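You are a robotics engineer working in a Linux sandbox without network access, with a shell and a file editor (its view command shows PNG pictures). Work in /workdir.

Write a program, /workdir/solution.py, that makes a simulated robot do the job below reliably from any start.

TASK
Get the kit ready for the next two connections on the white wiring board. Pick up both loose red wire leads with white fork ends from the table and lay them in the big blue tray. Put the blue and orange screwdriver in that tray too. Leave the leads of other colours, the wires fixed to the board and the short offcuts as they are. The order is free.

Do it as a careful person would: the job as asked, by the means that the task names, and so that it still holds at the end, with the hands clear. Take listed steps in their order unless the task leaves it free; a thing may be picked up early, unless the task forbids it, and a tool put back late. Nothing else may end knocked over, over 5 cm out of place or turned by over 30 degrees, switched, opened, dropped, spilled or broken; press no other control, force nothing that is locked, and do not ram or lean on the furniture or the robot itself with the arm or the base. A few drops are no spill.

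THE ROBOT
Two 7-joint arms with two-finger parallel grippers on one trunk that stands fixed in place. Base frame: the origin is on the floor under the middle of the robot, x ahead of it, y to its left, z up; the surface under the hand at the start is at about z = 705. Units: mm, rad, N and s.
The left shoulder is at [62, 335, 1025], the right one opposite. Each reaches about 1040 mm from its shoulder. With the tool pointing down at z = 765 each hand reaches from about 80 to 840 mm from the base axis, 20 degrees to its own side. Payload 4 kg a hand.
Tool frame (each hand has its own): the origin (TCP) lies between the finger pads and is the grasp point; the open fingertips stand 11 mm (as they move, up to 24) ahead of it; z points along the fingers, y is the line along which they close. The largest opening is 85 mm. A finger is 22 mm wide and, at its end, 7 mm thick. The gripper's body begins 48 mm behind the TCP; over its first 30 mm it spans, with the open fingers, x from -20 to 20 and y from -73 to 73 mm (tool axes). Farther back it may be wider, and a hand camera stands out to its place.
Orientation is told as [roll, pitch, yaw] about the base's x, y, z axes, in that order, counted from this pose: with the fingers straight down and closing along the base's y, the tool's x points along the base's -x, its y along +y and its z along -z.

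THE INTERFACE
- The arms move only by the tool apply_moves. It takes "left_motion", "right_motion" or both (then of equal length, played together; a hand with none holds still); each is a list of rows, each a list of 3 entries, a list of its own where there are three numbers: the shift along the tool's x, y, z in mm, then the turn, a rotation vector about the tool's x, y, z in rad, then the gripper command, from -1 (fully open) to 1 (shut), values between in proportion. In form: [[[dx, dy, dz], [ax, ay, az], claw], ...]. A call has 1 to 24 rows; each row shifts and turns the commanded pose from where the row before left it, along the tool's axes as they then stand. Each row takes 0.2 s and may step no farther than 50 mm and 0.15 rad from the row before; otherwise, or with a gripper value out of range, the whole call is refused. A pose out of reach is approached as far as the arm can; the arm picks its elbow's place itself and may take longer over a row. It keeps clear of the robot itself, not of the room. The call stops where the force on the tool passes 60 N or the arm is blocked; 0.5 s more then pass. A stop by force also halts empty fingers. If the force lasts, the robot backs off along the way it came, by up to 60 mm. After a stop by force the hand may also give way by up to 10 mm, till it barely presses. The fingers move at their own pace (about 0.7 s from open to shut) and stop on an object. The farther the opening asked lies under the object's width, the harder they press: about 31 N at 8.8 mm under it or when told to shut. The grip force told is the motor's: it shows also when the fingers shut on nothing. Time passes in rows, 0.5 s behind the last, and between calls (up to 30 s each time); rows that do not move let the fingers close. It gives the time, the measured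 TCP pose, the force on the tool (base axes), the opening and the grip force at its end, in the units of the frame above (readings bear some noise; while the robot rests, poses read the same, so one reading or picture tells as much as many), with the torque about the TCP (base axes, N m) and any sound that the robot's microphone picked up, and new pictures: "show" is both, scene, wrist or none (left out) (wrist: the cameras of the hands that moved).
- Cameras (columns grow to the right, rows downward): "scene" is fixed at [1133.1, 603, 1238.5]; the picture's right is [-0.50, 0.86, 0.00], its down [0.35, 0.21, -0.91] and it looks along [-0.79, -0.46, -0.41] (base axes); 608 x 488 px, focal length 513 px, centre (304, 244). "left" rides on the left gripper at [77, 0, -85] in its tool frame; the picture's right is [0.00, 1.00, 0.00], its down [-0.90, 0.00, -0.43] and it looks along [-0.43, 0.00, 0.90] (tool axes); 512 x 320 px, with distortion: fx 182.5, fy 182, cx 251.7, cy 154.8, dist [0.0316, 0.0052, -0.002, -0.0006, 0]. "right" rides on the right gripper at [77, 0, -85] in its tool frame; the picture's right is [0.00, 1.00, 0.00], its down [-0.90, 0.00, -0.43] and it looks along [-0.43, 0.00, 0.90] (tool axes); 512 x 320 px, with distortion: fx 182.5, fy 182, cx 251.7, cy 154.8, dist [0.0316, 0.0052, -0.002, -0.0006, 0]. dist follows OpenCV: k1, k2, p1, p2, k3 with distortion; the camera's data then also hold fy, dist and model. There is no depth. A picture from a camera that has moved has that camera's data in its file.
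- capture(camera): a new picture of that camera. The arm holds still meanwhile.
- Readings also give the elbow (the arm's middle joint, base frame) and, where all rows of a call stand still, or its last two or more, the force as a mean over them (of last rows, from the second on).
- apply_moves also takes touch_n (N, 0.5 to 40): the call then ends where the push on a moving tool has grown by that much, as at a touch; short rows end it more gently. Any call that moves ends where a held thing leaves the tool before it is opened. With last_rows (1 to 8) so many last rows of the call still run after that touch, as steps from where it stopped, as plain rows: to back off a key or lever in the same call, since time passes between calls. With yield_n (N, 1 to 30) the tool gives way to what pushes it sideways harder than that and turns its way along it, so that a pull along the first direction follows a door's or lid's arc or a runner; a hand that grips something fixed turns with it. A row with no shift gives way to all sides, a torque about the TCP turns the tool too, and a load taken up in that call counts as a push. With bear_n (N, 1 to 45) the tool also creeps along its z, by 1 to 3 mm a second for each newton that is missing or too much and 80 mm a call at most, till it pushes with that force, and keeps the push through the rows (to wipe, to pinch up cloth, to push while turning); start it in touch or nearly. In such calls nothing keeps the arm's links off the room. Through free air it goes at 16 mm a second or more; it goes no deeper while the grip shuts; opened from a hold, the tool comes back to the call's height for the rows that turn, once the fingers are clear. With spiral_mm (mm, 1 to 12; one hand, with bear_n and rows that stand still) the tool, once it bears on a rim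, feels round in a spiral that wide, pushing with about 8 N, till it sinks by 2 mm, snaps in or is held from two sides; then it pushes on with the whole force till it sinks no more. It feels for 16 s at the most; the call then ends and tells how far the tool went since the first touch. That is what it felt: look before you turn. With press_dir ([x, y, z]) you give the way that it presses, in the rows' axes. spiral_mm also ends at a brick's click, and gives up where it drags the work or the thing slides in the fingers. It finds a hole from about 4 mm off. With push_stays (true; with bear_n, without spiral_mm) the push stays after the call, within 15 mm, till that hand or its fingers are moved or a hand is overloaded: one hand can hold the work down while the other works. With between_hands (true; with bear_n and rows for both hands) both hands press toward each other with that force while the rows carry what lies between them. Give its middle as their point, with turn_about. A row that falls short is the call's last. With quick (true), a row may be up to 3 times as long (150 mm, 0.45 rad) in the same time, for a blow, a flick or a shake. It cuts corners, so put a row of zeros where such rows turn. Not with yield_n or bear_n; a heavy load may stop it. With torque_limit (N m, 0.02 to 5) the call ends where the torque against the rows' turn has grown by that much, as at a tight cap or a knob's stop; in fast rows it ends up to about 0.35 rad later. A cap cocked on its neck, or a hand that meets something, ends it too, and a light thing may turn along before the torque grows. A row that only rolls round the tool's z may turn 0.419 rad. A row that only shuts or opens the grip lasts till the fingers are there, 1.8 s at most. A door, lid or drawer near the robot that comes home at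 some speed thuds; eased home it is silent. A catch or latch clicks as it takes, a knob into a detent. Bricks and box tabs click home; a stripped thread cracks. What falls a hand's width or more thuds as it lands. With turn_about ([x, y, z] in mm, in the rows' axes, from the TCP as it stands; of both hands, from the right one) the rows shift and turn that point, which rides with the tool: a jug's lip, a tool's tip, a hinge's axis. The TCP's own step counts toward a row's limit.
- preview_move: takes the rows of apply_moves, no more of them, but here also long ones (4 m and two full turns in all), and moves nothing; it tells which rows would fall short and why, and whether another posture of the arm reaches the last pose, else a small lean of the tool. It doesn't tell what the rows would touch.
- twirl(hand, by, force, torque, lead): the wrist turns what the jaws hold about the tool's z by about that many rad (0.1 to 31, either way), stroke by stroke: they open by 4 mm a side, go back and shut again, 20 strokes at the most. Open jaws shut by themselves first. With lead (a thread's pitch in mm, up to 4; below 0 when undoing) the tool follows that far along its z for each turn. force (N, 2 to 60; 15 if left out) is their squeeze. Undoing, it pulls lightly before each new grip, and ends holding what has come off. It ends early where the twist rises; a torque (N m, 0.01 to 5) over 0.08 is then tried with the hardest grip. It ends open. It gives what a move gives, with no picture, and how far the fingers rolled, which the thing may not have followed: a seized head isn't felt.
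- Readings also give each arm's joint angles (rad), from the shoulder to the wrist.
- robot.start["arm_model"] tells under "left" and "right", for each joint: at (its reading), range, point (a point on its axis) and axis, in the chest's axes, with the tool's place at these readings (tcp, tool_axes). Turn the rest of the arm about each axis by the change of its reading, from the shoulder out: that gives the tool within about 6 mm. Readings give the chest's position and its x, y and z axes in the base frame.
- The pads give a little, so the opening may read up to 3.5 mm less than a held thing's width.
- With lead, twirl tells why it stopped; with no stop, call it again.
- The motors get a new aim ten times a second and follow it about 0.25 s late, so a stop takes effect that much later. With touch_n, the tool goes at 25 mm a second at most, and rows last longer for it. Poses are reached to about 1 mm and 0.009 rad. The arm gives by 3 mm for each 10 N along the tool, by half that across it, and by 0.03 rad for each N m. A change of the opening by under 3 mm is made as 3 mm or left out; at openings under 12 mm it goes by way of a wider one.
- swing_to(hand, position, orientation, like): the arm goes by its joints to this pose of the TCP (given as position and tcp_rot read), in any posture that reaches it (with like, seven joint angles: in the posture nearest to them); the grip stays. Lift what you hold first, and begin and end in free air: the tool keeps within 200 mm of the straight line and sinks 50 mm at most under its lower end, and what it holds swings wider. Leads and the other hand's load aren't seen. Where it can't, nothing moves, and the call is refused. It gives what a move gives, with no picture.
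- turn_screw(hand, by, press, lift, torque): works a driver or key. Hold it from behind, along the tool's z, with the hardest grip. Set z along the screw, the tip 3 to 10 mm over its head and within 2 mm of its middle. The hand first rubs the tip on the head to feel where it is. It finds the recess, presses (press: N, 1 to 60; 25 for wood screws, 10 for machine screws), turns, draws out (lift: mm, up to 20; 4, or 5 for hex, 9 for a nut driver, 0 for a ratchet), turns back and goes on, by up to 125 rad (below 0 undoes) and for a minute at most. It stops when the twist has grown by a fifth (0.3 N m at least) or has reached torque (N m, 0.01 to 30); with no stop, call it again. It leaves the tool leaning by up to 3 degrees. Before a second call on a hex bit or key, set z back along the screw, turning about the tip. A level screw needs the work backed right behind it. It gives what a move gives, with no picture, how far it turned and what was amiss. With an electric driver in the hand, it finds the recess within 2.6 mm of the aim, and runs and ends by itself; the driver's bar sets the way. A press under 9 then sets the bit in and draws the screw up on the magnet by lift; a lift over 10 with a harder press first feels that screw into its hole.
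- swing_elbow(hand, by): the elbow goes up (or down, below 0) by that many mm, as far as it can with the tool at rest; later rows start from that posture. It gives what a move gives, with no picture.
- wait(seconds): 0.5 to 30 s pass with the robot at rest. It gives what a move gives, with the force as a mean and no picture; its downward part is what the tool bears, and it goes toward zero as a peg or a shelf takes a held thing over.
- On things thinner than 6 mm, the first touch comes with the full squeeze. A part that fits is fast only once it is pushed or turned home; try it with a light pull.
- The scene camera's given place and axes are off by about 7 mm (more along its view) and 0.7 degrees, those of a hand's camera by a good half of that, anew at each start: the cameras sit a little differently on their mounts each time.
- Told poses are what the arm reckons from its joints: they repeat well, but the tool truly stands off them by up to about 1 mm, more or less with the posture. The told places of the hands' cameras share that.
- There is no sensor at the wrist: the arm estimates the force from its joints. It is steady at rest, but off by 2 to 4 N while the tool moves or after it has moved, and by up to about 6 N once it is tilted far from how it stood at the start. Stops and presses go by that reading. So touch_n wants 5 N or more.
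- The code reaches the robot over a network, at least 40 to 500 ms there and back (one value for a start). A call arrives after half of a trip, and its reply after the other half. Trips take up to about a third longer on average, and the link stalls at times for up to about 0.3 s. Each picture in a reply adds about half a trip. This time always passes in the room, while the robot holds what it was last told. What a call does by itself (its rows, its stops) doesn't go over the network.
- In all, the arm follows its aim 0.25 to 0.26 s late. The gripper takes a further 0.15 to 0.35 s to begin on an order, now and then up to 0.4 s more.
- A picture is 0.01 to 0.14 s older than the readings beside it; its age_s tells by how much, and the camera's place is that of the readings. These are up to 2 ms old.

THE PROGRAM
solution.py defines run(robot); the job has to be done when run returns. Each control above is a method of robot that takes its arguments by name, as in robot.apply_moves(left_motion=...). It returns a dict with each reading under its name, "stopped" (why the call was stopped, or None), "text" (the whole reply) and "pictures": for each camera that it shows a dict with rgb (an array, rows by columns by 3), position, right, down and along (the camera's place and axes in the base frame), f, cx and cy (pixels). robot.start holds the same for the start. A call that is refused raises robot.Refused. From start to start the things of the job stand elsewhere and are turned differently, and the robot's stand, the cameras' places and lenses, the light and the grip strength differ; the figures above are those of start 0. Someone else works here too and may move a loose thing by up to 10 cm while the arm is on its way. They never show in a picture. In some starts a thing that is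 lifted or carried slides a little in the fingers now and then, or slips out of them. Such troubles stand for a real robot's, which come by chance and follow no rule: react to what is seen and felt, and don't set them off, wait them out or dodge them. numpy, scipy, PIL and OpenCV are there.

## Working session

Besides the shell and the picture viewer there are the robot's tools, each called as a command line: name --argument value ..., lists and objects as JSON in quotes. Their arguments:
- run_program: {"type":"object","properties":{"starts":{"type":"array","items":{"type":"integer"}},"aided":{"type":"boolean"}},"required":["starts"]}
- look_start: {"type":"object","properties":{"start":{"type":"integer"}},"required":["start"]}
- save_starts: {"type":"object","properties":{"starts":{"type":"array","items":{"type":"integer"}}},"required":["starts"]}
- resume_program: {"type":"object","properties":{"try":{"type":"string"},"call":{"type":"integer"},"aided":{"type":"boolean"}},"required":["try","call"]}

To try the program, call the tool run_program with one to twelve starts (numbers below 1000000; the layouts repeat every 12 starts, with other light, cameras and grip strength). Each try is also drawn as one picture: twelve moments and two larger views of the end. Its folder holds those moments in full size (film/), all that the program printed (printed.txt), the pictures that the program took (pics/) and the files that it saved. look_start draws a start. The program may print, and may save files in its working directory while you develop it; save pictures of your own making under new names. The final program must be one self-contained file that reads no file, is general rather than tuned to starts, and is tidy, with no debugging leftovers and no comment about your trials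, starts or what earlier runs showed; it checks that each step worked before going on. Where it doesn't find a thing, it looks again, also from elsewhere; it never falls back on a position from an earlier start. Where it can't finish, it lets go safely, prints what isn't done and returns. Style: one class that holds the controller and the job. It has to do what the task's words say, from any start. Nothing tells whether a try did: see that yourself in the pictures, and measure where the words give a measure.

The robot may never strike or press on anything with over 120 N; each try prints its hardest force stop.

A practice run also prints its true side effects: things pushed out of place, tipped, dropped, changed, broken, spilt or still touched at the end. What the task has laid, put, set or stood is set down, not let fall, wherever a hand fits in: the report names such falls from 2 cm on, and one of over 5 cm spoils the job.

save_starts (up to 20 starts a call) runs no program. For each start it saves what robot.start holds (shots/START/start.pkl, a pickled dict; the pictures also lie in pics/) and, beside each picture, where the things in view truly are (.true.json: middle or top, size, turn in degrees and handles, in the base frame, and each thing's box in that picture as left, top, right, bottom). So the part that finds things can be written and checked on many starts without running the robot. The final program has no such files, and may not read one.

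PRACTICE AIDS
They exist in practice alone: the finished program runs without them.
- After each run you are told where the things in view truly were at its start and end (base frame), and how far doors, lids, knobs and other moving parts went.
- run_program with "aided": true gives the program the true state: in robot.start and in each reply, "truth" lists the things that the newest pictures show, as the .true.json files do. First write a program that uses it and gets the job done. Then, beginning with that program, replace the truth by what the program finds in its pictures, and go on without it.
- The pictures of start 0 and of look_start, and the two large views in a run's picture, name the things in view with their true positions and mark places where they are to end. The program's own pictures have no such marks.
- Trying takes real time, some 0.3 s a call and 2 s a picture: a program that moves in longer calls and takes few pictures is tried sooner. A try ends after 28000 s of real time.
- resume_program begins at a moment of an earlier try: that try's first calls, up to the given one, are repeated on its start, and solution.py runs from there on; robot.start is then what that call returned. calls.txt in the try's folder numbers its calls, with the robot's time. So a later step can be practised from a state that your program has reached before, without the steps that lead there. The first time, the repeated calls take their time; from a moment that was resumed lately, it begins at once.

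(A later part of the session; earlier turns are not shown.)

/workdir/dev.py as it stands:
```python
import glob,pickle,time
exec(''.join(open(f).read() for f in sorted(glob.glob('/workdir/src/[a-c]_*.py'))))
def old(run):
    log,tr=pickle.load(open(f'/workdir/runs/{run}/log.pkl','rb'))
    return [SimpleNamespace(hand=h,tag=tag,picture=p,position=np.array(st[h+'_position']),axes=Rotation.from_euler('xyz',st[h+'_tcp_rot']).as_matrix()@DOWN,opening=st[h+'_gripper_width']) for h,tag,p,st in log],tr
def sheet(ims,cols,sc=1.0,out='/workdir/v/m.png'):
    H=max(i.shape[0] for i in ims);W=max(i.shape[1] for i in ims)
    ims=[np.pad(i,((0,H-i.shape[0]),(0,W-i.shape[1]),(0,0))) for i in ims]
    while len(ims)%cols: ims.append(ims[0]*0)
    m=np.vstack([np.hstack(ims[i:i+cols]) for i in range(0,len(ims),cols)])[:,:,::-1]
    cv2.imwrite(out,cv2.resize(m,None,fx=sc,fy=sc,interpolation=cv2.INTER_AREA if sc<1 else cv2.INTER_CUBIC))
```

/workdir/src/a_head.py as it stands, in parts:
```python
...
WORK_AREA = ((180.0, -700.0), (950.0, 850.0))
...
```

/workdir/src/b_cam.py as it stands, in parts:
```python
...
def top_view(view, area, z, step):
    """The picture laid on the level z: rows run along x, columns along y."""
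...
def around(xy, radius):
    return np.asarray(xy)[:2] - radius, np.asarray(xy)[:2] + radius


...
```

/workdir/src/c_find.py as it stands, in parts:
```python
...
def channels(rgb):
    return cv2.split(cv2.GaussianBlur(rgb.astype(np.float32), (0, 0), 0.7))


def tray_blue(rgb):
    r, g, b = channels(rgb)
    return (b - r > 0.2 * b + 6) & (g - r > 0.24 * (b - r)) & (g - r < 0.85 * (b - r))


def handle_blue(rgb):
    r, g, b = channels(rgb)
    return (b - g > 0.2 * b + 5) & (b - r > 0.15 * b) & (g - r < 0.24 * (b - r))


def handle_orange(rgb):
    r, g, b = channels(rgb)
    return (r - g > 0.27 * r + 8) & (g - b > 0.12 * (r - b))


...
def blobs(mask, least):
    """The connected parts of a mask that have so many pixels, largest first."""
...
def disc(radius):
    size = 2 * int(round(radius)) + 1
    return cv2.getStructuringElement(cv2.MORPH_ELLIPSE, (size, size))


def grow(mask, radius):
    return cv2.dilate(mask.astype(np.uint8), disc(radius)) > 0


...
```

```bash
cd /workdir && cat src/d_ctl.py
```

```text
# -------------------------------------------------- the controller and job

class KitPacker:
    """Drives both arms and does the job. A step that fails raises RuntimeError."""

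    def __init__(self, robot):
        self.robot = robot
        self.state = robot.start
        self.arms = {}
        for hand in SIDE:
            model = robot.start["arm_model"][hand]
            self.arms[hand] = SimpleNamespace(
                aim=self.measured_pose(hand, 0.0),    # commanded TCP, yaw and lean
                opening=FULL_OPENING,
                shoulder=np.add(model["point"][1], robot.start["chest position"]),
                half_turn=-np.pi * np.sign(model["axis"][6][2] * model["at"][6]),
                mount=np.zeros(6), surveyed=False, parked=False,
                seen_table=NOMINAL_TABLE, felt_table=NOMINAL_TABLE)
        self.tray = None
        self.contents = []        # what the last look into the tray showed
        self.sightings = []       # things seen outside it, not yet looked at closely
        self.failed_grips = []

    # Motion

    def measured(self, hand):
        turned = Rotation.from_euler("xyz", self.state[hand + "_tcp_rot"])
        return np.array(self.state[hand + "_position"], float), turned.as_matrix() @ DOWN

    def measured_pose(self, hand, near_yaw):
        position, axes = self.measured(hand)
        lean = Rotation.align_vectors([axes[:, 2]], [DOWN[:, 2]])[0]
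        yaw = nearest_angle(heading(lean.inv().apply(-axes[:, 0])), near_yaw, 2 * np.pi)
        return np.r_[position, yaw, lean.as_rotvec()]

    def tip(self, hand):
        """Where the tips of the shut fingers are."""
        position, axes = self.measured(hand)
        return position + axes[:, 2] * tip_reach(0)

    def height(self, hand):
        return self.tip(hand)[2] - self.arms[hand].felt_table

    def yaw(self, hand):
        return self.arms[hand].aim[3]

    def easy_yaw(self, hand, xy):
        """The yaw that leaves the last joint in the middle of its range."""
        arm = self.arms[hand]
        return heading(np.asarray(xy)[:2] - arm.shoulder[:2]) + arm.half_turn

    def reach_lean(self, hand, tip, yaw, tilt):
        """The lean for a tilt about the tool's y, with what it takes to reach this point."""
        lean = tilt * at_height(unit(yaw + np.pi / 2), 0)
        lever = WRIST_TO_TCP + tip_reach(0)
        span = tip - tool_axes(yaw, lean)[:, 2] * lever - self.arms[hand].shoulder
        radius = np.hypot(*span[:2])
        limits = np.sqrt(np.maximum(np.square(REACH) - span[2] ** 2, 240 ** 2))
        outward = np.arcsin(np.clip((radius - np.clip(radius, *limits)) / lever, -0.5, 0.6))
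        return lean + outward * at_height(unit(heading(span) - np.pi / 2), 0)

    def drive(self, hand, end, speed, feel=False):
        """One straight move to a pose. With feel it ends at a touch, and tells if it did."""
        arm = self.arms[hand]
        start, way = arm.aim, end - arm.aim
        swing = np.hypot(way[3], np.linalg.norm(way[4:]))
        count = int(max(np.linalg.norm(way[:3]) / (0.2 * speed), swing / 0.125)) + 1
        shares = np.ones(count) if feel else np.r_[0.4, np.ones(count - 1), 0.45, 0.15]
        stages = start + np.outer(np.r_[0, np.cumsum(shares)] / count, way)
        axes = [tool_axes(stage[3], stage[4:]) for stage in stages]
        rows = [[(axes[i].T @ (stages[i + 1] - stages[i])[:3]).tolist(),
                 Rotation.from_matrix(axes[i].T @ axes[i + 1]).as_rotvec().tolist(),
                 self.claw(hand)] for i in range(len(shares))]
        options = {"touch_n": TOUCH_FORCE} if feel else {}
        for first in range(0, len(rows), 24):
            options[hand + "_motion"] = rows[first:first + 24]
            self.state = self.robot.apply_moves(**options)
            if self.state["stopped"]:
                break
        arm.parked = False
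        stopped = self.state["stopped"]
        reached = self.measured_pose(hand, stages[min(first + 12, len(rows)), 3])
        if stopped and feel and "as much as was asked" in stopped:
            arm.aim = np.r_[end[:2], reached[2], end[3:]]
            return True
        miss = np.abs(reached - end)
        astray = stopped or miss[:3].max() > 3 or miss[3:].max() > 0.018
        arm.aim = reached if astray else end + 0.2 * (reached - end)
        if stopped:
            raise RuntimeError(stopped)
        return False

    def move(self, hand, xy, height, yaw=None, tilt=0.0, speed=220.0):
        """Bring the fingertips to a point in free air."""
        yaw = self.yaw(hand) if yaw is None else yaw
        tip = at_height(xy, self.arms[hand].felt_table + height)
        lean = self.reach_lean(hand, tip, yaw, tilt)
        end = np.r_[tip - tool_axes(yaw, lean)[:, 2] * tip_reach(0), yaw, lean]
        for tolerance in (3, 10):
            self.drive(hand, end, speed)
            if np.linalg.norm(self.tip(hand) - tip) < tolerance:
                return
        raise RuntimeError(f"the {hand} hand does not reach {np.round(tip)}")

    def to_height(self, hand, height, speed=100.0, feel=False):
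        """Go straight up or down."""
        arm = self.arms[hand]
        end = arm.aim.copy()
        end[2] = arm.felt_table + height - tool_axes(end[3], end[4:])[2, 2] * tip_reach(0)
        return self.drive(hand, end, speed, feel)

    def touch_down(self, hand):
        """Lower the hand gently till it touches, and give its height there."""
        if not self.to_height(hand, -18, speed=12.0, feel=True):
            raise RuntimeError("nothing is felt under the hand")
        return self.height(hand)

    def rise(self, hand):
        if self.height(hand) < CLEAR_HEIGHT - 15:
            self.move(hand, self.tip(hand), CLEAR_HEIGHT, speed=150.0)

    def claw(self, hand):
        return 1 - 2 * self.arms[hand].opening / FULL_OPENING

    def set_fingers(self, hand, opening):
        self.arms[hand].opening = opening
        row = [[0, 0, 0], [0, 0, 0], self.claw(hand)]
        self.state = self.robot.apply_moves(**{hand + "_motion": [row]})

    def width(self, hand):
        return self.state[hand + "_gripper_width"]

    def park(self, hand):
        """Take a hand out to its own side, with its camera toward the table's middle."""
        if not self.arms[hand].parked:
            xy = (400.0, 580.0 * SIDE[hand])
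            yaw = nearest_angle(-SIDE[hand] * np.pi / 2, self.easy_yaw(hand, xy), 2 * np.pi)
            self.rise(hand)
            self.move(hand, xy, 270, yaw, tilt=-0.4)
            self.arms[hand].parked = True

    def use(self, hand):
        """Make way for this hand, and calibrate it if that is still to do."""
        self.park("left" if hand == "right" else "right")
        if not self.arms[hand].surveyed:
            self.survey(hand)
        return hand

    def hand_for(self, xy):
        """The hand that best reaches both this place and the tray."""
        def stretch(hand):
            shoulder = self.arms[hand].shoulder[:2]
            to_tray = 0 if self.tray is None else np.linalg.norm(self.tray[:2] - shoulder) - 130
            return max(np.linalg.norm(xy - shoulder), to_tray)
        return min(SIDE, key=stretch)

    # Looking

    def shoot(self, hand):
        position, axes = self.measured(hand)
        return SimpleNamespace(picture=self.robot.capture(camera=hand)["pictures"][hand],
                               position=position, axes=axes, opening=self.width(hand))

    def look(self, camera):
        if camera in SIDE:
            return hand_view(self.shoot(camera), self.arms[camera].mount)
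        return make_view(self.robot.capture(camera=camera)["pictures"][camera])

    def look_down(self, hand, xy, height, yaws=None, tilt=0.2):
        """A view from this height straight above a place, at the handiest of these yaws."""
        arm, easy = self.arms[hand], self.easy_yaw(hand, xy)
        if yaws is None:
            yaws = np.clip(self.yaw(hand) + np.arange(-8, 9) * 0.4, easy - 1.7, easy + 1.7)
        options = []
        for yaw in yaws:
            tip = eye = at_height(xy, arm.felt_table + height)
            for _ in range(4):
                lean = self.reach_lean(hand, tip, yaw, tilt)
                tip = eye + tool_axes(yaw, lean) @ ([0, 0, tip_reach(0)] - CAMERA_PLACE)
            strain = np.linalg.norm(lean[:2] - tilt * unit(yaw + np.pi / 2))
            options.append((25 * strain + abs(yaw - self.yaw(hand)), yaw, tip))
        _, yaw, tip = min(options, key=lambda option: option[0])
        self.rise(hand)
        if arm.opening > 0:
            arm.opening = FULL_OPENING
        self.move(hand, tip, tip[2] - arm.felt_table, yaw, tilt)
        return self.look(hand)

    def survey(self, hand):
        """Look over this hand's half of the table, and calibrate its camera by that."""
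        arm, shots = self.arms[hand], []
        for poses in (SURVEY_POSES, SPARE_POSES):
            for x, y, height, twist, tilt in poses:
                xy = (x, y * SIDE[hand])
                self.move(hand, xy, height, self.easy_yaw(hand, xy) - np.sign(arm.half_turn) * twist, tilt)
                shots.append(self.shoot(hand))
            mount, table, support = calibrate(shots)
            if support >= 120:
                break
        if support >= 25:
            arm.mount, arm.seen_table, arm.felt_table = mount, table, table
        arm.surveyed = True
        self.take_note([hand_view(shot, arm.mount) for shot in shots], arm.seen_table)

    def take_note(self, views, table):
        """Keep in mind where these views show the tray and the things outside it."""
        tray = find_tray(views, table)
        if tray is not None:
            self.tray = tray
        for view in views:
            self.sightings += [thing for thing in find_things(view, WORK_AREA, table)
                               if thing.score > 0.3 and not self.in_tray(thing)]

    def in_tray(self, thing):
        return self.tray is not None and tray_depth(self.tray, thing.outline).min() > -2

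    def look_in_tray(self, hand):
        """Find the tray afresh from above, and what lies in it."""
        for height in (260, 400):
            xy = self.tray[:2]
            across = nearest_angle(self.tray[2] + np.pi / 2, self.easy_yaw(hand, xy), np.pi)
            view = self.look_down(hand, xy, height, across + np.array([-0.3, 0, 0.3]))
            table = self.arms[hand].seen_table
            tray = find_tray([view], table)
            if tray is not None:
                self.tray = tray
                things = find_things(view, around(tray, 260), table + 2, 0.8)
                self.contents = [thing for thing in things if self.in_tray(thing)]
                self.sightings += [thing for thing in things if thing.whole and not self.in_tray(thing)]
                if np.linalg.norm(tray[:2] - xy) < 30:
                    return
        if tray is None:
            self.tray = None
            raise RuntimeError("the tray is not where it was")

    def lacking(self, kind):
        """How many things of this kind the tray still lacks."""
        amount = sum(thing.amount for thing in self.contents if thing.kind == kind)
        return max(0, KIT[kind] - int(amount + 0.5))

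    def search(self):
        """Look from one new place after another, pausing after each."""
        for hand in ("right", "left"):
            if not self.arms[hand].surveyed:
                self.use(hand)
                yield
        self.take_note([self.look("scene")], self.arms["right"].felt_table)
        yield
        for xy in np.array(SEARCH_PLACES, float):
            hand = self.use("left" if xy[1] > 0 else "right")
            self.take_note([self.look_down(hand, xy, 320)], self.arms[hand].seen_table)
            yield

    def locate(self, kind):
        """A hand, its close view and the thing in it, for a thing not yet in the tray."""
        for _ in chain([None], self.search()):
            for _ in range(4):
                known = [thing for thing in self.sightings if thing.kind == kind]
                if not known or self.tray is None:
                    break
                xy = max(known, key=lambda thing: thing.score).centre
                hand = self.use(self.hand_for(xy))
                self.forget(kind, xy)
                found = self.inspect(hand, kind, xy)
                if found:
                    self.forget(kind, found[1].centre)
                    return hand, *found
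        return None

    def forget(self, kind, xy):
        self.sightings = [thing for thing in self.sightings
                          if thing.kind != kind or np.linalg.norm(thing.centre - xy) > 45]

    def inspect(self, hand, kind, xy):
        """Get a thing near this place right under the camera; give the view and the thing."""
        wide, looked_wide, half_seen = False, False, False
        yaws = None
        for _ in range(6):
            view = self.look_down(hand, xy, 360 if wide else 215, yaws)
            things = find_things(view, around(xy, 230), self.arms[hand].seen_table, 0.7)
            things = [thing for thing in things
                      if thing.kind == kind and thing.score > 0.25 and not self.in_tray(thing)]
            if not things and looked_wide:
                return None
            if not things:
                wide = looked_wide = True
                continue
            thing = max(things, key=lambda thing: thing.score - np.linalg.norm(thing.centre - xy) / 400)
            centred = not wide and np.linalg.norm(thing.centre - xy) < 20
            if centred and (thing.whole or half_seen and thing.score > 0.4):
                return view, thing
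            if centred and half_seen:
                return None
            xy, wide, yaws = thing.centre, False, None
            if centred:
                half_seen = True
                yaws = [nearest_angle(self.yaw(hand) + np.pi / 2, self.easy_yaw(hand, xy), np.pi)]
        return None

    # Handling

    def pick(self, hand, view, thing):
        """Grip a thing and lift it. Gives the load, with its outline in the hand's axes."""
        arm, is_lead = self.arms[hand], thing.kind == "lead"
        others, bulky = neighbours(view, thing, self.tray, arm.seen_table)
        grip = (plan_lead_grip(thing, others, bulky, self.tray, self.failed_grips) if is_lead
                else plan_driver_grip(thing, self.tray, self.failed_grips))
        yaw = nearest_angle(grip.line, self.easy_yaw(hand, grip.xy), np.pi)
        arm.opening = grip.opening
        self.move(hand, grip.xy, CLEAR_HEIGHT - 10, yaw)
        self.move(hand, grip.xy, 45, speed=120.0)
        xy = grip.xy + self.last_shift(hand, thing)
        depth = tray_depth(self.tray, thing.outline)
        near_rim = depth.max() > -10 or rim_conflict(self.tray, xy, yaw, grip.opening) > 0
        self.move(hand, xy, 42 if near_rim else 18, speed=60.0)
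        height = self.touch_down(hand)
        short = tip_reach(0) - tip_reach(grip.opening)
        if abs(height + short) < 10 and not near_rim:
            arm.felt_table += height + short
        if not is_lead:
            self.to_height(hand, self.height(hand) + short + 2.5, speed=30.0)
        self.set_fingers(hand, 0.0)
        low, high = (0.5, 6.5) if is_lead else (13, 34)
        if not low < self.width(hand) < high:
            self.failed_grips.append(grip.xy)
            self.set_fingers(hand, grip.opening)
            raise RuntimeError(f"the fingers did not shut on the {thing.kind}")
        self.to_height(hand, max(CARRY_HEIGHT, height + 20), speed=50.0)
        return SimpleNamespace(kind=thing.kind, outline=(thing.outline - grip.xy) @ turn(yaw),
                               radius=thing.radius, yaw=yaw, bulky=bulky, least_width=low,
                               release=18.0 if is_lead else 42.0)

    def last_shift(self, hand, thing):
        """Check from just above that a thing has stayed, and give the last correction."""
        view, table = self.look(hand), self.arms[hand].seen_table
        if thing.kind == "lead":
            depth = tray_depth(self.tray, thing.outline)
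            draped = depth.min() < 0 < depth.max()
            shift = np.zeros(2) if draped else wire_shift(view, thing.wire, table)
        else:
            top = top_view(view, around(thing.centre, 60), table + HANDLE_RADIUS, 1.0)
            covered = sample(top, handle_blue(top.rgb) | handle_orange(top.rgb), thing.outline[10:95])
            shift = np.zeros(2) if covered.mean() > 0.6 else None
        if shift is None:
            raise RuntimeError(f"the {thing.kind} is no longer where it was")
        return shift

    def check_held(self, hand, load):
        if self.width(hand) < load.least_width:
            raise RuntimeError(f"the {load.kind} is no longer in the fingers")

    def choose_place(self, hand, load):
        """The best free place in the tray for this load, and the hand's yaw there."""
        easy, options = self.easy_yaw(hand, self.tray), []
        square = nearest_angle(self.tray[2], easy, np.pi / 18)
        for yaw in square + np.arange(-10, 11) * np.pi / 18:
            places, cost = plan_places(load, self.tray, self.contents, yaw)
            radius = np.linalg.norm(places - self.arms[hand].shoulder[:2], axis=1)
            cost += 0.2 * np.abs(radius - np.clip(radius, *REACH)) + 3 * abs(yaw - self.yaw(hand))
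            cost += 0.02 * np.linalg.norm(places - self.tip(hand)[:2], axis=1)
            options.append((cost.min(), places[cost.argmin()], yaw))
        return min(options, key=lambda option: option[0])[1:]

    def tray_has_stayed(self, hand):
        """Check the tray from above it with a load in the hand; find it anew if it has moved."""
        table, views = self.arms[hand].seen_table, [self.look(hand)]
        if shows_tray_at(views[0], self.tray, table):
            return True
        tray = None
        for camera in ("left" if hand == "right" else "right", "scene"):
            if tray is None:
                views.append(self.look(camera))
                tray = find_tray(views, table)
        if tray is None:
            tray = find_tray([self.look_down(hand, self.tray, 340)], table)
        if tray is None:
            raise RuntimeError("the tray is not where it was")
        tray[2] = nearest_angle(tray[2], self.tray[2], np.pi)
        for thing in self.contents:
            thing.outline = tray[:2] + (thing.outline - self.tray[:2]) @ turn(tray[2] - self.tray[2]).T
        change, self.tray = np.abs(tray - self.tray), tray
        return change[:2].max() < 8 and change[2] < 0.05

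    def place(self, hand, load):
        """Carry the load to the tray and set it down in there."""
        self.check_held(hand, load)
        start = self.tip(hand)[:2]
        via, height = plan_way(load, start, self.choose_place(hand, load)[0], load.bulky)
        if np.linalg.norm(via - start) > 1 or height > self.height(hand) + 10:
            self.move(hand, via, height, speed=120.0)
        for _ in range(3):
            xy, yaw = self.choose_place(hand, load)
            self.move(hand, xy, height, yaw, speed=160.0)
            self.check_held(hand, load)
            if not self.tray_has_stayed(hand):
                continue
            self.move(hand, xy, 20, speed=50.0)
            if self.touch_down(hand) < 14:
                self.let_go(hand, load.release)
                return
            self.to_height(hand, height)
        raise RuntimeError(f"the {load.kind} did not come to rest on the tray's floor")

    def let_go(self, hand, opening):
        """Open a hand that is in touch, and draw it out gently."""
        self.to_height(hand, self.height(hand) + 0.8)
        self.set_fingers(hand, opening)
        self.to_height(hand, self.height(hand) + 40, speed=50.0)

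    def free_hand(self, hand):
        """After a mishap: set down whatever is still held, and get clear."""
        if self.arms[hand].opening == 0 and self.width(hand) > 0.5:
            with suppress(RuntimeError):
                self.touch_down(hand)
        if self.arms[hand].opening == 0:
            self.set_fingers(hand, min(self.width(hand) + 15, FULL_OPENING))
        with suppress(RuntimeError):
            self.rise(hand)

    # The job

    def fetch(self, kind):
        """Try once to bring a thing of this kind to the tray. False if none is found."""
        found = self.locate(kind)
        if found is None:
            return False
        hand, view, thing = found
        try:
            self.place(hand, self.pick(hand, view, thing))
        except RuntimeError as trouble:
            print(f"Trying the {kind} again: {trouble}")
            self.sightings.append(SimpleNamespace(kind=kind, centre=self.tip(hand)[:2], score=2.0))
            self.free_hand(hand)
            if tray_depth(self.tray, self.tip(hand)) < -120:
                return True
        self.look_in_tray(hand)
        return True

    def run(self):
        for kind, number in KIT.items():
            for _ in range(number * TRIES_PER_THING):
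                try:
                    if not self.lacking(kind) or not self.fetch(kind):
                        break
                except (RuntimeError, self.robot.Refused) as trouble:
                    print(f"Starting over with the {kind}: {trouble}")
                    for hand in SIDE:
                        self.free_hand(hand)
        for hand in SIDE:
            self.free_hand(hand)
        missing = [f"{self.lacking(kind)} {kind}" for kind in KIT if self.lacking(kind)]
        print("Not in the tray: " + ", ".join(missing) if missing
              else "Both red leads and the screwdriver lie in the tray.")


def run(robot):
    KitPacker(robot).run()
```

```bash
cd /workdir && ls runs runs/006_start11 && cut -c1-260 runs/006_start11/log.txt | grep -n -E "find_things|look_in_tray|look \[|choose_place|lacking" | tail -40
```

```text
runs:
002_start0
003_start11
003_start2
003_start3
003_start4
004_start11
004_start2
004_start3
004_start9
005_start11
005_start3
006_start11
006_start2

runs/006_start11:
calls.txt
film
film.png
log.txt
pics
printed.txt
solution.py
views.pkl
14:  24.4       find_things [{},[[180.00,-700.00],[950.00,850.00]],706.34]  -> [{kind=lead centre=[332.2, 220.79] amount=0.96 whole=False score=0.42},{kind=lead centre=[740.38, 101.65] amount=1.05 whole=True score=0.92},{kind=lead centre=[849.41, -236.32] amount=
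15:  24.4       find_things [{},[[180.00,-700.00],[950.00,850.00]],706.34]  -> []  
18:  30.4     look [right]  #4 -> {} tip [378.5, -471.1, 799.4] w 85.1 q [-0.6, 0.5, 0.0, 2.1, -0.3, 0.7, 2.3] 
19:  30.4     find_things [{},[[155.73, -648.57],[615.73, -188.57]],706.34,0.70]  -> [{kind=screwdriver centre=[385.67, -418.68] amount=1.00 whole=True score=0.99}]  
24:  39.6       look [right]  #5 -> {} tip [387.8, -426.7, 751.2] w 52.1 q [0.3, 0.7, 0.8, 2.2, -0.9, 0.6, -0.1] 
32:  50.4     choose_place [right,{kind=screwdriver}]  -> [[540.07, -126.89],2.70] tip [388.0, -426.5, 750.1] w 28.8 q [0.3, 0.7, 0.8, 2.2, -0.9, 0.6, -0.1] 
34:  50.4     choose_place [right,{kind=screwdriver}]  -> [[540.07, -126.89],2.70] tip [388.0, -426.5, 750.1] w 28.8 q [0.3, 0.7, 0.8, 2.2, -0.9, 0.6, -0.1] 
36:  54.0       look [right]  #6 -> {} tip [539.9, -126.7, 749.5] w 28.8 q [0.8, 0.9, 0.6, 1.6, -0.7, 0.9, -0.3] 
43:  64.2   look_in_tray [right] 
46:  69.3     look [right]  #7 -> {} tip [494.3, -115.4, 843.0] w 85.1 q [0.6, 0.5, 0.3, 1.9, -0.4, 0.6, 0.7] 
48:  69.3     find_things [{},[[266.95, -338.51],[786.95, 181.49]],708.34,0.80]  -> [{kind=screwdriver centre=[531.92, -124.13] amount=1.00 whole=True score=0.96}]  
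49:  69.3 lacking [screwdriver]  -> 0  
50:  69.3 lacking [lead]  -> 2  
61:  93.8       find_things [{},[[180.00,-700.00],[950.00,850.00]],704.66]  -> [{kind=lead centre=[325.35, 220.64] amount=1.29 whole=False score=0.46},{kind=lead centre=[730.0, 111.32] amount=0.39 whole=False score=0.19}]  
62:  93.8       find_things [{},[[180.00,-700.00],[950.00,850.00]],704.66]  -> [{kind=lead centre=[335.33, 220.24] amount=1.00 whole=True score=0.96}]  
63:  93.8       find_things [{},[[180.00,-700.00],[950.00,850.00]],704.66]  -> [{kind=screwdriver centre=[530.64, -125.46] amount=1.00 whole=True score=0.93},{kind=lead centre=[326.97, 220.61] amount=1.24 whole=False score=0.40},{kind=lead centre=[740.7, 98.58] a
64:  93.8       find_things [{},[[180.00,-700.00],[950.00,850.00]],704.66]  -> [{kind=lead centre=[335.17, 219.52] amount=1.02 whole=True score=0.96},{kind=lead centre=[742.54, 96.45] amount=0.87 whole=True score=0.85}]  
67:  99.8     look [left]  #12 -> {} tip [317.9, 171.2, 797.5] w 85.1 q [0.9, 0.5, 0.3, 2.2, 0.1, 0.6, -2.1] 
68:  99.8     find_things [{},[[102.09, -6.16],[562.09, 453.84]],704.66,0.70]  -> [{kind=lead centre=[335.03, 219.31] amount=1.05 whole=True score=0.96}]  
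73: 105.1       look [left]  #13 -> {} tip [338.4, 215.6, 749.0] w 21.6 q [0.3, 0.5, -0.1, 2.3, 0.1, 0.3, -1.1] 
80: 113.8     choose_place [left,{kind=lead}]  -> [[475.69, -34.16],2.70] tip [338.4, 215.4, 750.2] w 2.8 q [0.3, 0.5, -0.1, 2.3, 0.1, 0.3, -1.1] 
82: 113.8     choose_place [left,{kind=lead}]  -> [[475.69, -34.16],2.70] tip [338.4, 215.4, 750.2] w 2.8 q [0.3, 0.5, -0.1, 2.3, 0.1, 0.3, -1.1] 
84: 117.6       look [left]  #14 -> {} tip [475.7, -34.7, 750.1] w 2.8 q [0.5, 0.9, -0.3, 1.4, 0.4, 0.9, -0.5] 
91: 128.0   look_in_tray [left] 
94: 133.3     look [left]  #15 -> {} tip [535.8, -25.2, 842.6] w 85.1 q [0.2, 0.9, -0.8, 1.3, 0.5, 1.0, 0.8] 
96: 133.3     find_things [{},[[267.34, -334.11],[787.34, 185.89]],706.66,0.80]  -> [{kind=lead centre=[476.18, -29.98] amount=1.04 whole=True score=0.95}]  
97: 133.3 lacking [lead]  -> 1  
101: 136.7     look [left]  #16 -> {} tip [727.1, 153.9, 798.0] w 85.1 q [-0.1, 1.1, -0.7, 0.9, 0.5, 1.2, 0.9] 
102: 136.7     find_things [{},[[510.38, -128.35],[970.38, 331.65]],704.66,0.70]  -> [{kind=lead centre=[739.5, 99.72] amount=0.96 whole=True score=0.89}]  
107: 141.5       look [left]  #17 -> {} tip [731.5, 100.0, 750.1] w 22.4 q [0.2, 1.3, -0.5, 0.5, 0.5, 1.4, 0.7] 
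114: 150.5     choose_place [left,{kind=lead}]  -> [[602.95, -96.69],2.00] tip [730.3, 99.9, 750.2] w 3.9 q [0.2, 1.3, -0.5, 0.5, 0.5, 1.4, 0.7] 
116: 150.5     choose_place [left,{kind=lead}]  -> [[602.95, -96.69],2.00] tip [730.3, 99.9, 750.2] w 3.9 q [0.2, 1.3, -0.5, 0.5, 0.5, 1.4, 0.7] 
118: 153.9       look [left]  #18 -> {} tip [602.6, -98.0, 750.1] w 3.9 q [0.5, 1.2, -0.5, 0.7, 0.5, 1.3, 0.3] 
125: 164.3   look_in_tray [left] 
128: 168.5     look [left]  #19 -> {} tip [534.6, -20.9, 843.4] w 85.1 q [0.1, 0.9, -0.8, 1.3, 0.5, 1.0, 0.8] 
130: 168.5     find_things [{},[[268.13, -334.8],[788.13, 185.2]],706.66,0.80]  -> [{kind=lead centre=[477.49, -31.02] amount=1.04 whole=True score=0.95},{kind=lead centre=[611.44, -98.6] amount=0.96 whole=True score=0.96}]  
131: 168.5 lacking [lead]  -> 0  
134: 168.5 lacking [screwdriver]  -> 1  
135: 168.5 lacking [screwdriver]  -> 1  
136: 168.5 lacking [lead]  -> 0  
```

View /workdir/runs/006_start11/film.png

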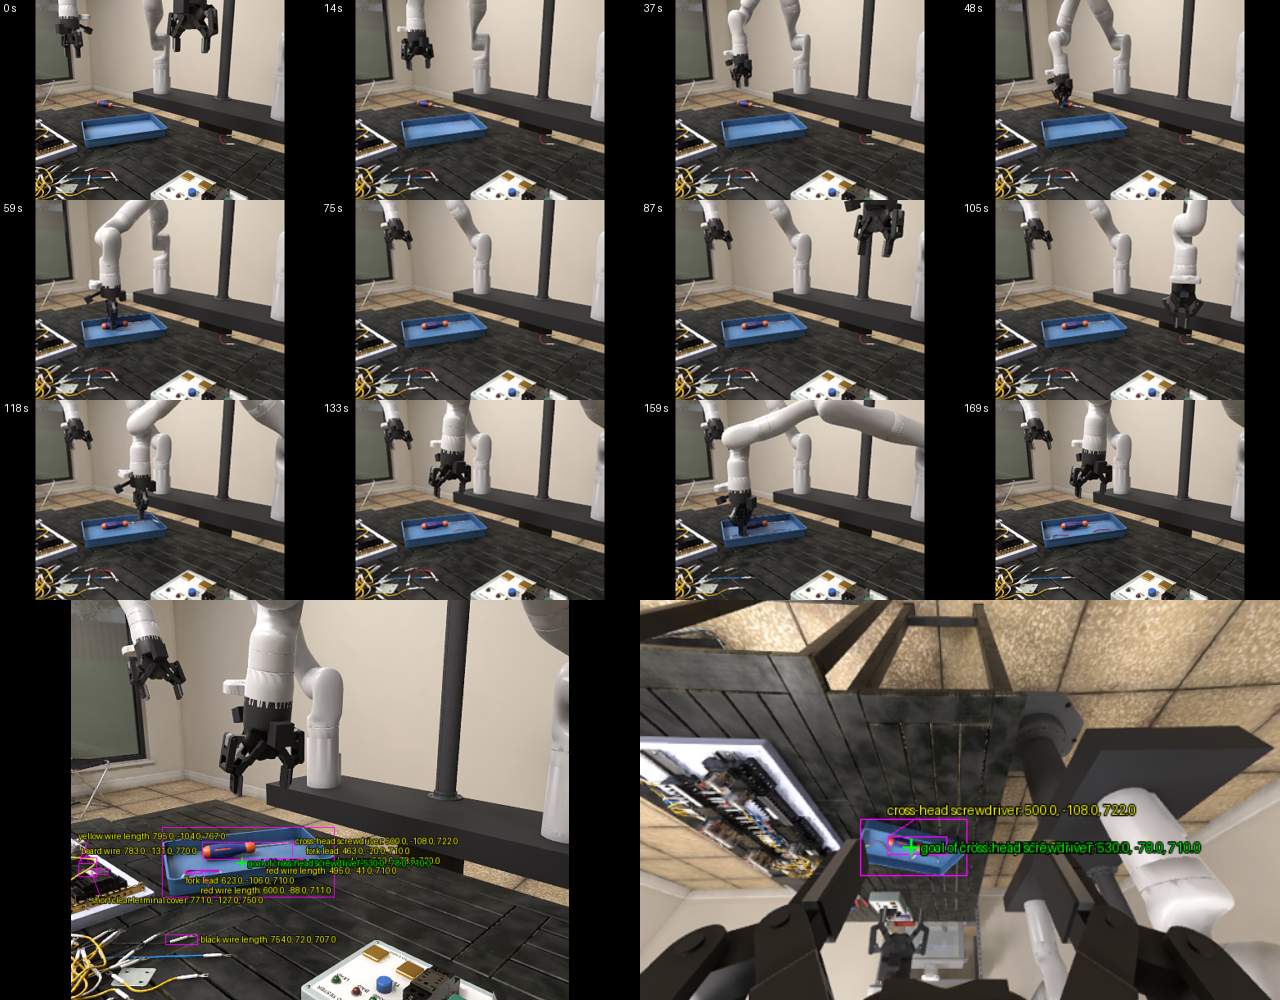

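```bash
cd /workdir && cat >> dev.py <<'EOF'

def load(run):
    return pickle.load(open(f'/workdir/runs/{run}/views.pkl','rb'))
EOF
cat > t4.py <<'EOF'
from dev import *
ims=[]
for run in ('006_start11','006_start2'):
    views,arms,tray,cont=load(run)
    v=views[-1][2]
    top=top_view(v,around(tray,170),707+13,1.0)
    m=np.zeros_like(top.rgb); m[...,0]=handle_orange(top.rgb)*255; m[...,2]=handle_blue(top.rgb)*255; m[...,1]=tray_blue(top.rgb)*120
    ims+=[top.rgb,m]
sheet(ims,2,1.6)
EOF
python3 t4.py
```

```text
(no output)
```

View /workdir/v/m.png

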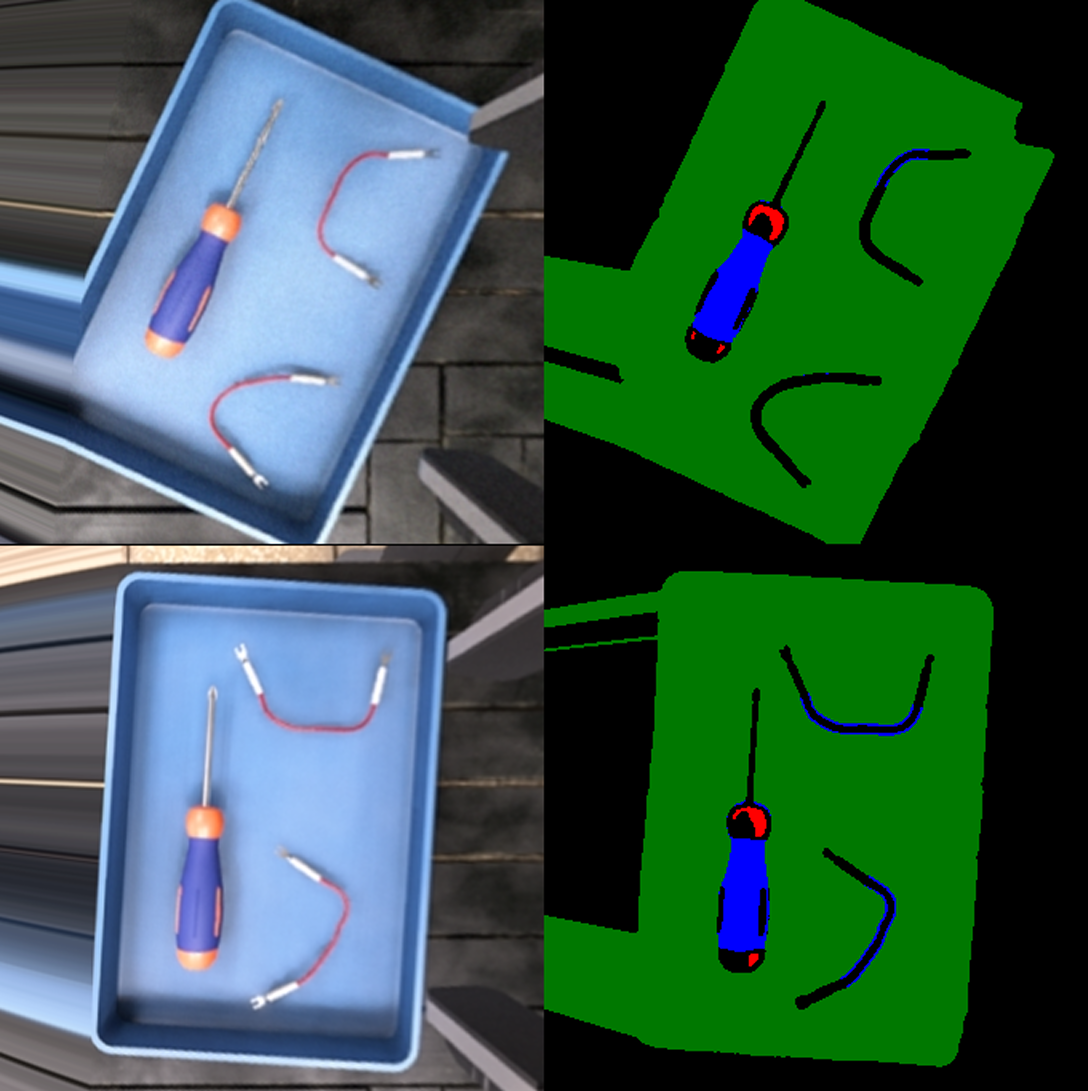

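```bash
cd /workdir && cat > t4.py <<'EOF'
from dev import *
for run in ('006_start11','006_start2'):
    views,arms,tray,cont=load(run)
    for t,c,v in views:
        if c=='survey': continue
        top=top_view(v,WORK_AREA,707+13,1.0)
        blue = cv2.morphologyEx((handle_blue(top.rgb) & top.seen).astype(np.uint8),cv2.MORPH_OPEN, disc(4))
        for s in blobs(blue,800):
            r,g,b=channels(top.rgb)
            m=grow(s,20)&(r-b>30)&(r-g>25)
            m=ndimage.binary_erosion(m,iterations=3)
            if m.sum()>20:
                print(run,t,c,m.sum(),'rgb',np.percentile(top.rgb[m],[10,50,90],axis=0).astype(int).tolist(),'(r-g)/r',np.percentile(((r-g)/r)[m],[10,50,90]).round(2),'hue',np.percentile(((g-b)/(r-b+1e-3))[m],[10,50,90]).round(2), 'blue',np.median(top.rgb[s],axis=0))
EOF
python3 t4.py 2>&1 | grep -v Warn | cut -c1-220
```

```text
006_start11 30.4 right 433 rgb [[233, 96, 32], [252, 140, 81], [255, 161, 110]] (r-g)/r [0.36 0.45 0.59] hue [0.31 0.34 0.37] blue [ 74.  79. 147.]
006_start11 39.6 right 538 rgb [[209, 80, 23], [252, 122, 60], [255, 172, 125]] (r-g)/r [0.33 0.51 0.62] hue [0.29 0.32 0.37] blue [ 58.  65. 125.]
006_start11 54.0 right 831 rgb [[188, 73, 29], [250, 125, 65], [255, 176, 131]] (r-g)/r [0.31 0.5  0.61] hue [0.26 0.32 0.38] blue [ 47.  52. 100.]
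006_start11 69.3 right 347 rgb [[250, 120, 60], [254, 147, 90], [255, 183, 137]] (r-g)/r [0.28 0.42 0.52] hue [0.31 0.35 0.39] blue [ 78.  86. 158.]
006_start11 117.6 left 223 rgb [[247, 126, 74], [250, 166, 118], [253, 199, 159]] (r-g)/r [0.21 0.33 0.5 ] hue [0.3  0.37 0.43] blue [ 89. 100. 190.]
006_start11 133.3 left 230 rgb [[230, 136, 93], [235, 163, 120], [239, 187, 150]] (r-g)/r [0.21 0.31 0.4 ] hue [0.32 0.37 0.41] blue [ 90.  98. 183.]
006_start11 153.9 left 387 rgb [[230, 103, 50], [240, 128, 79], [246, 194, 154]] (r-g)/r [0.21 0.46 0.56] hue [0.28 0.32 0.44] blue [ 69.  75. 151.]
006_start11 168.5 left 231 rgb [[249, 151, 101], [254, 177, 132], [255, 200, 161]] (r-g)/r [0.21 0.3  0.39] hue [0.32 0.37 0.42] blue [ 98. 107. 197.]
006_start2 26.6 right 834 rgb [[177, 99, 39], [205, 143, 106], [255, 167, 144]] (r-g)/r [0.14 0.41 0.58] hue [0.29 0.32 0.47] blue [ 67.  74. 148.]
006_start2 32.0 right 1348 rgb [[184, 92, 34], [199, 158, 127], [255, 172, 143]] (r-g)/r [0.14 0.15 0.6 ] hue [0.27 0.5  0.54] blue [ 62.  71. 147.]
006_start2 43.3 right 771 rgb [[159, 61, 25], [243, 107, 49], [255, 130, 85]] (r-g)/r [0.47 0.56 0.62] hue [0.21 0.28 0.32] blue [ 45.  52. 105.]
006_start2 56.6 right 327 rgb [[221, 88, 37], [252, 120, 69], [255, 140, 93]] (r-g)/r [0.46 0.52 0.6 ] hue [0.26 0.28 0.3 ] blue [ 67.  73. 143.]
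006_start2 102.4 left 411 rgb [[239, 103, 52], [253, 146, 92], [255, 204, 166]] (r-g)/r [0.2  0.42 0.57] hue [0.26 0.33 0.42] blue [ 84.  93. 182.]
006_start2 115.5 left 199 rgb [[253, 143, 89], [255, 184, 138], [255, 212, 175]] (r-g)/r [0.16 0.27 0.43] hue [0.33 0.39 0.48] blue [105. 113. 209.]
006_start2 139.7 left 251 rgb [[254, 174, 122], [255, 207, 165], [255, 223, 181]] (r-g)/r [0.13 0.18 0.32] hue [0.39 0.47 0.57] blue [113. 121. 223.]
006_start2 151.6 left 233 rgb [[253, 136, 83], [255, 181, 139], [255, 208, 170]] (r-g)/r [0.19 0.29 0.46] hue [0.31 0.37 0.44] blue [101. 109. 202.]
```

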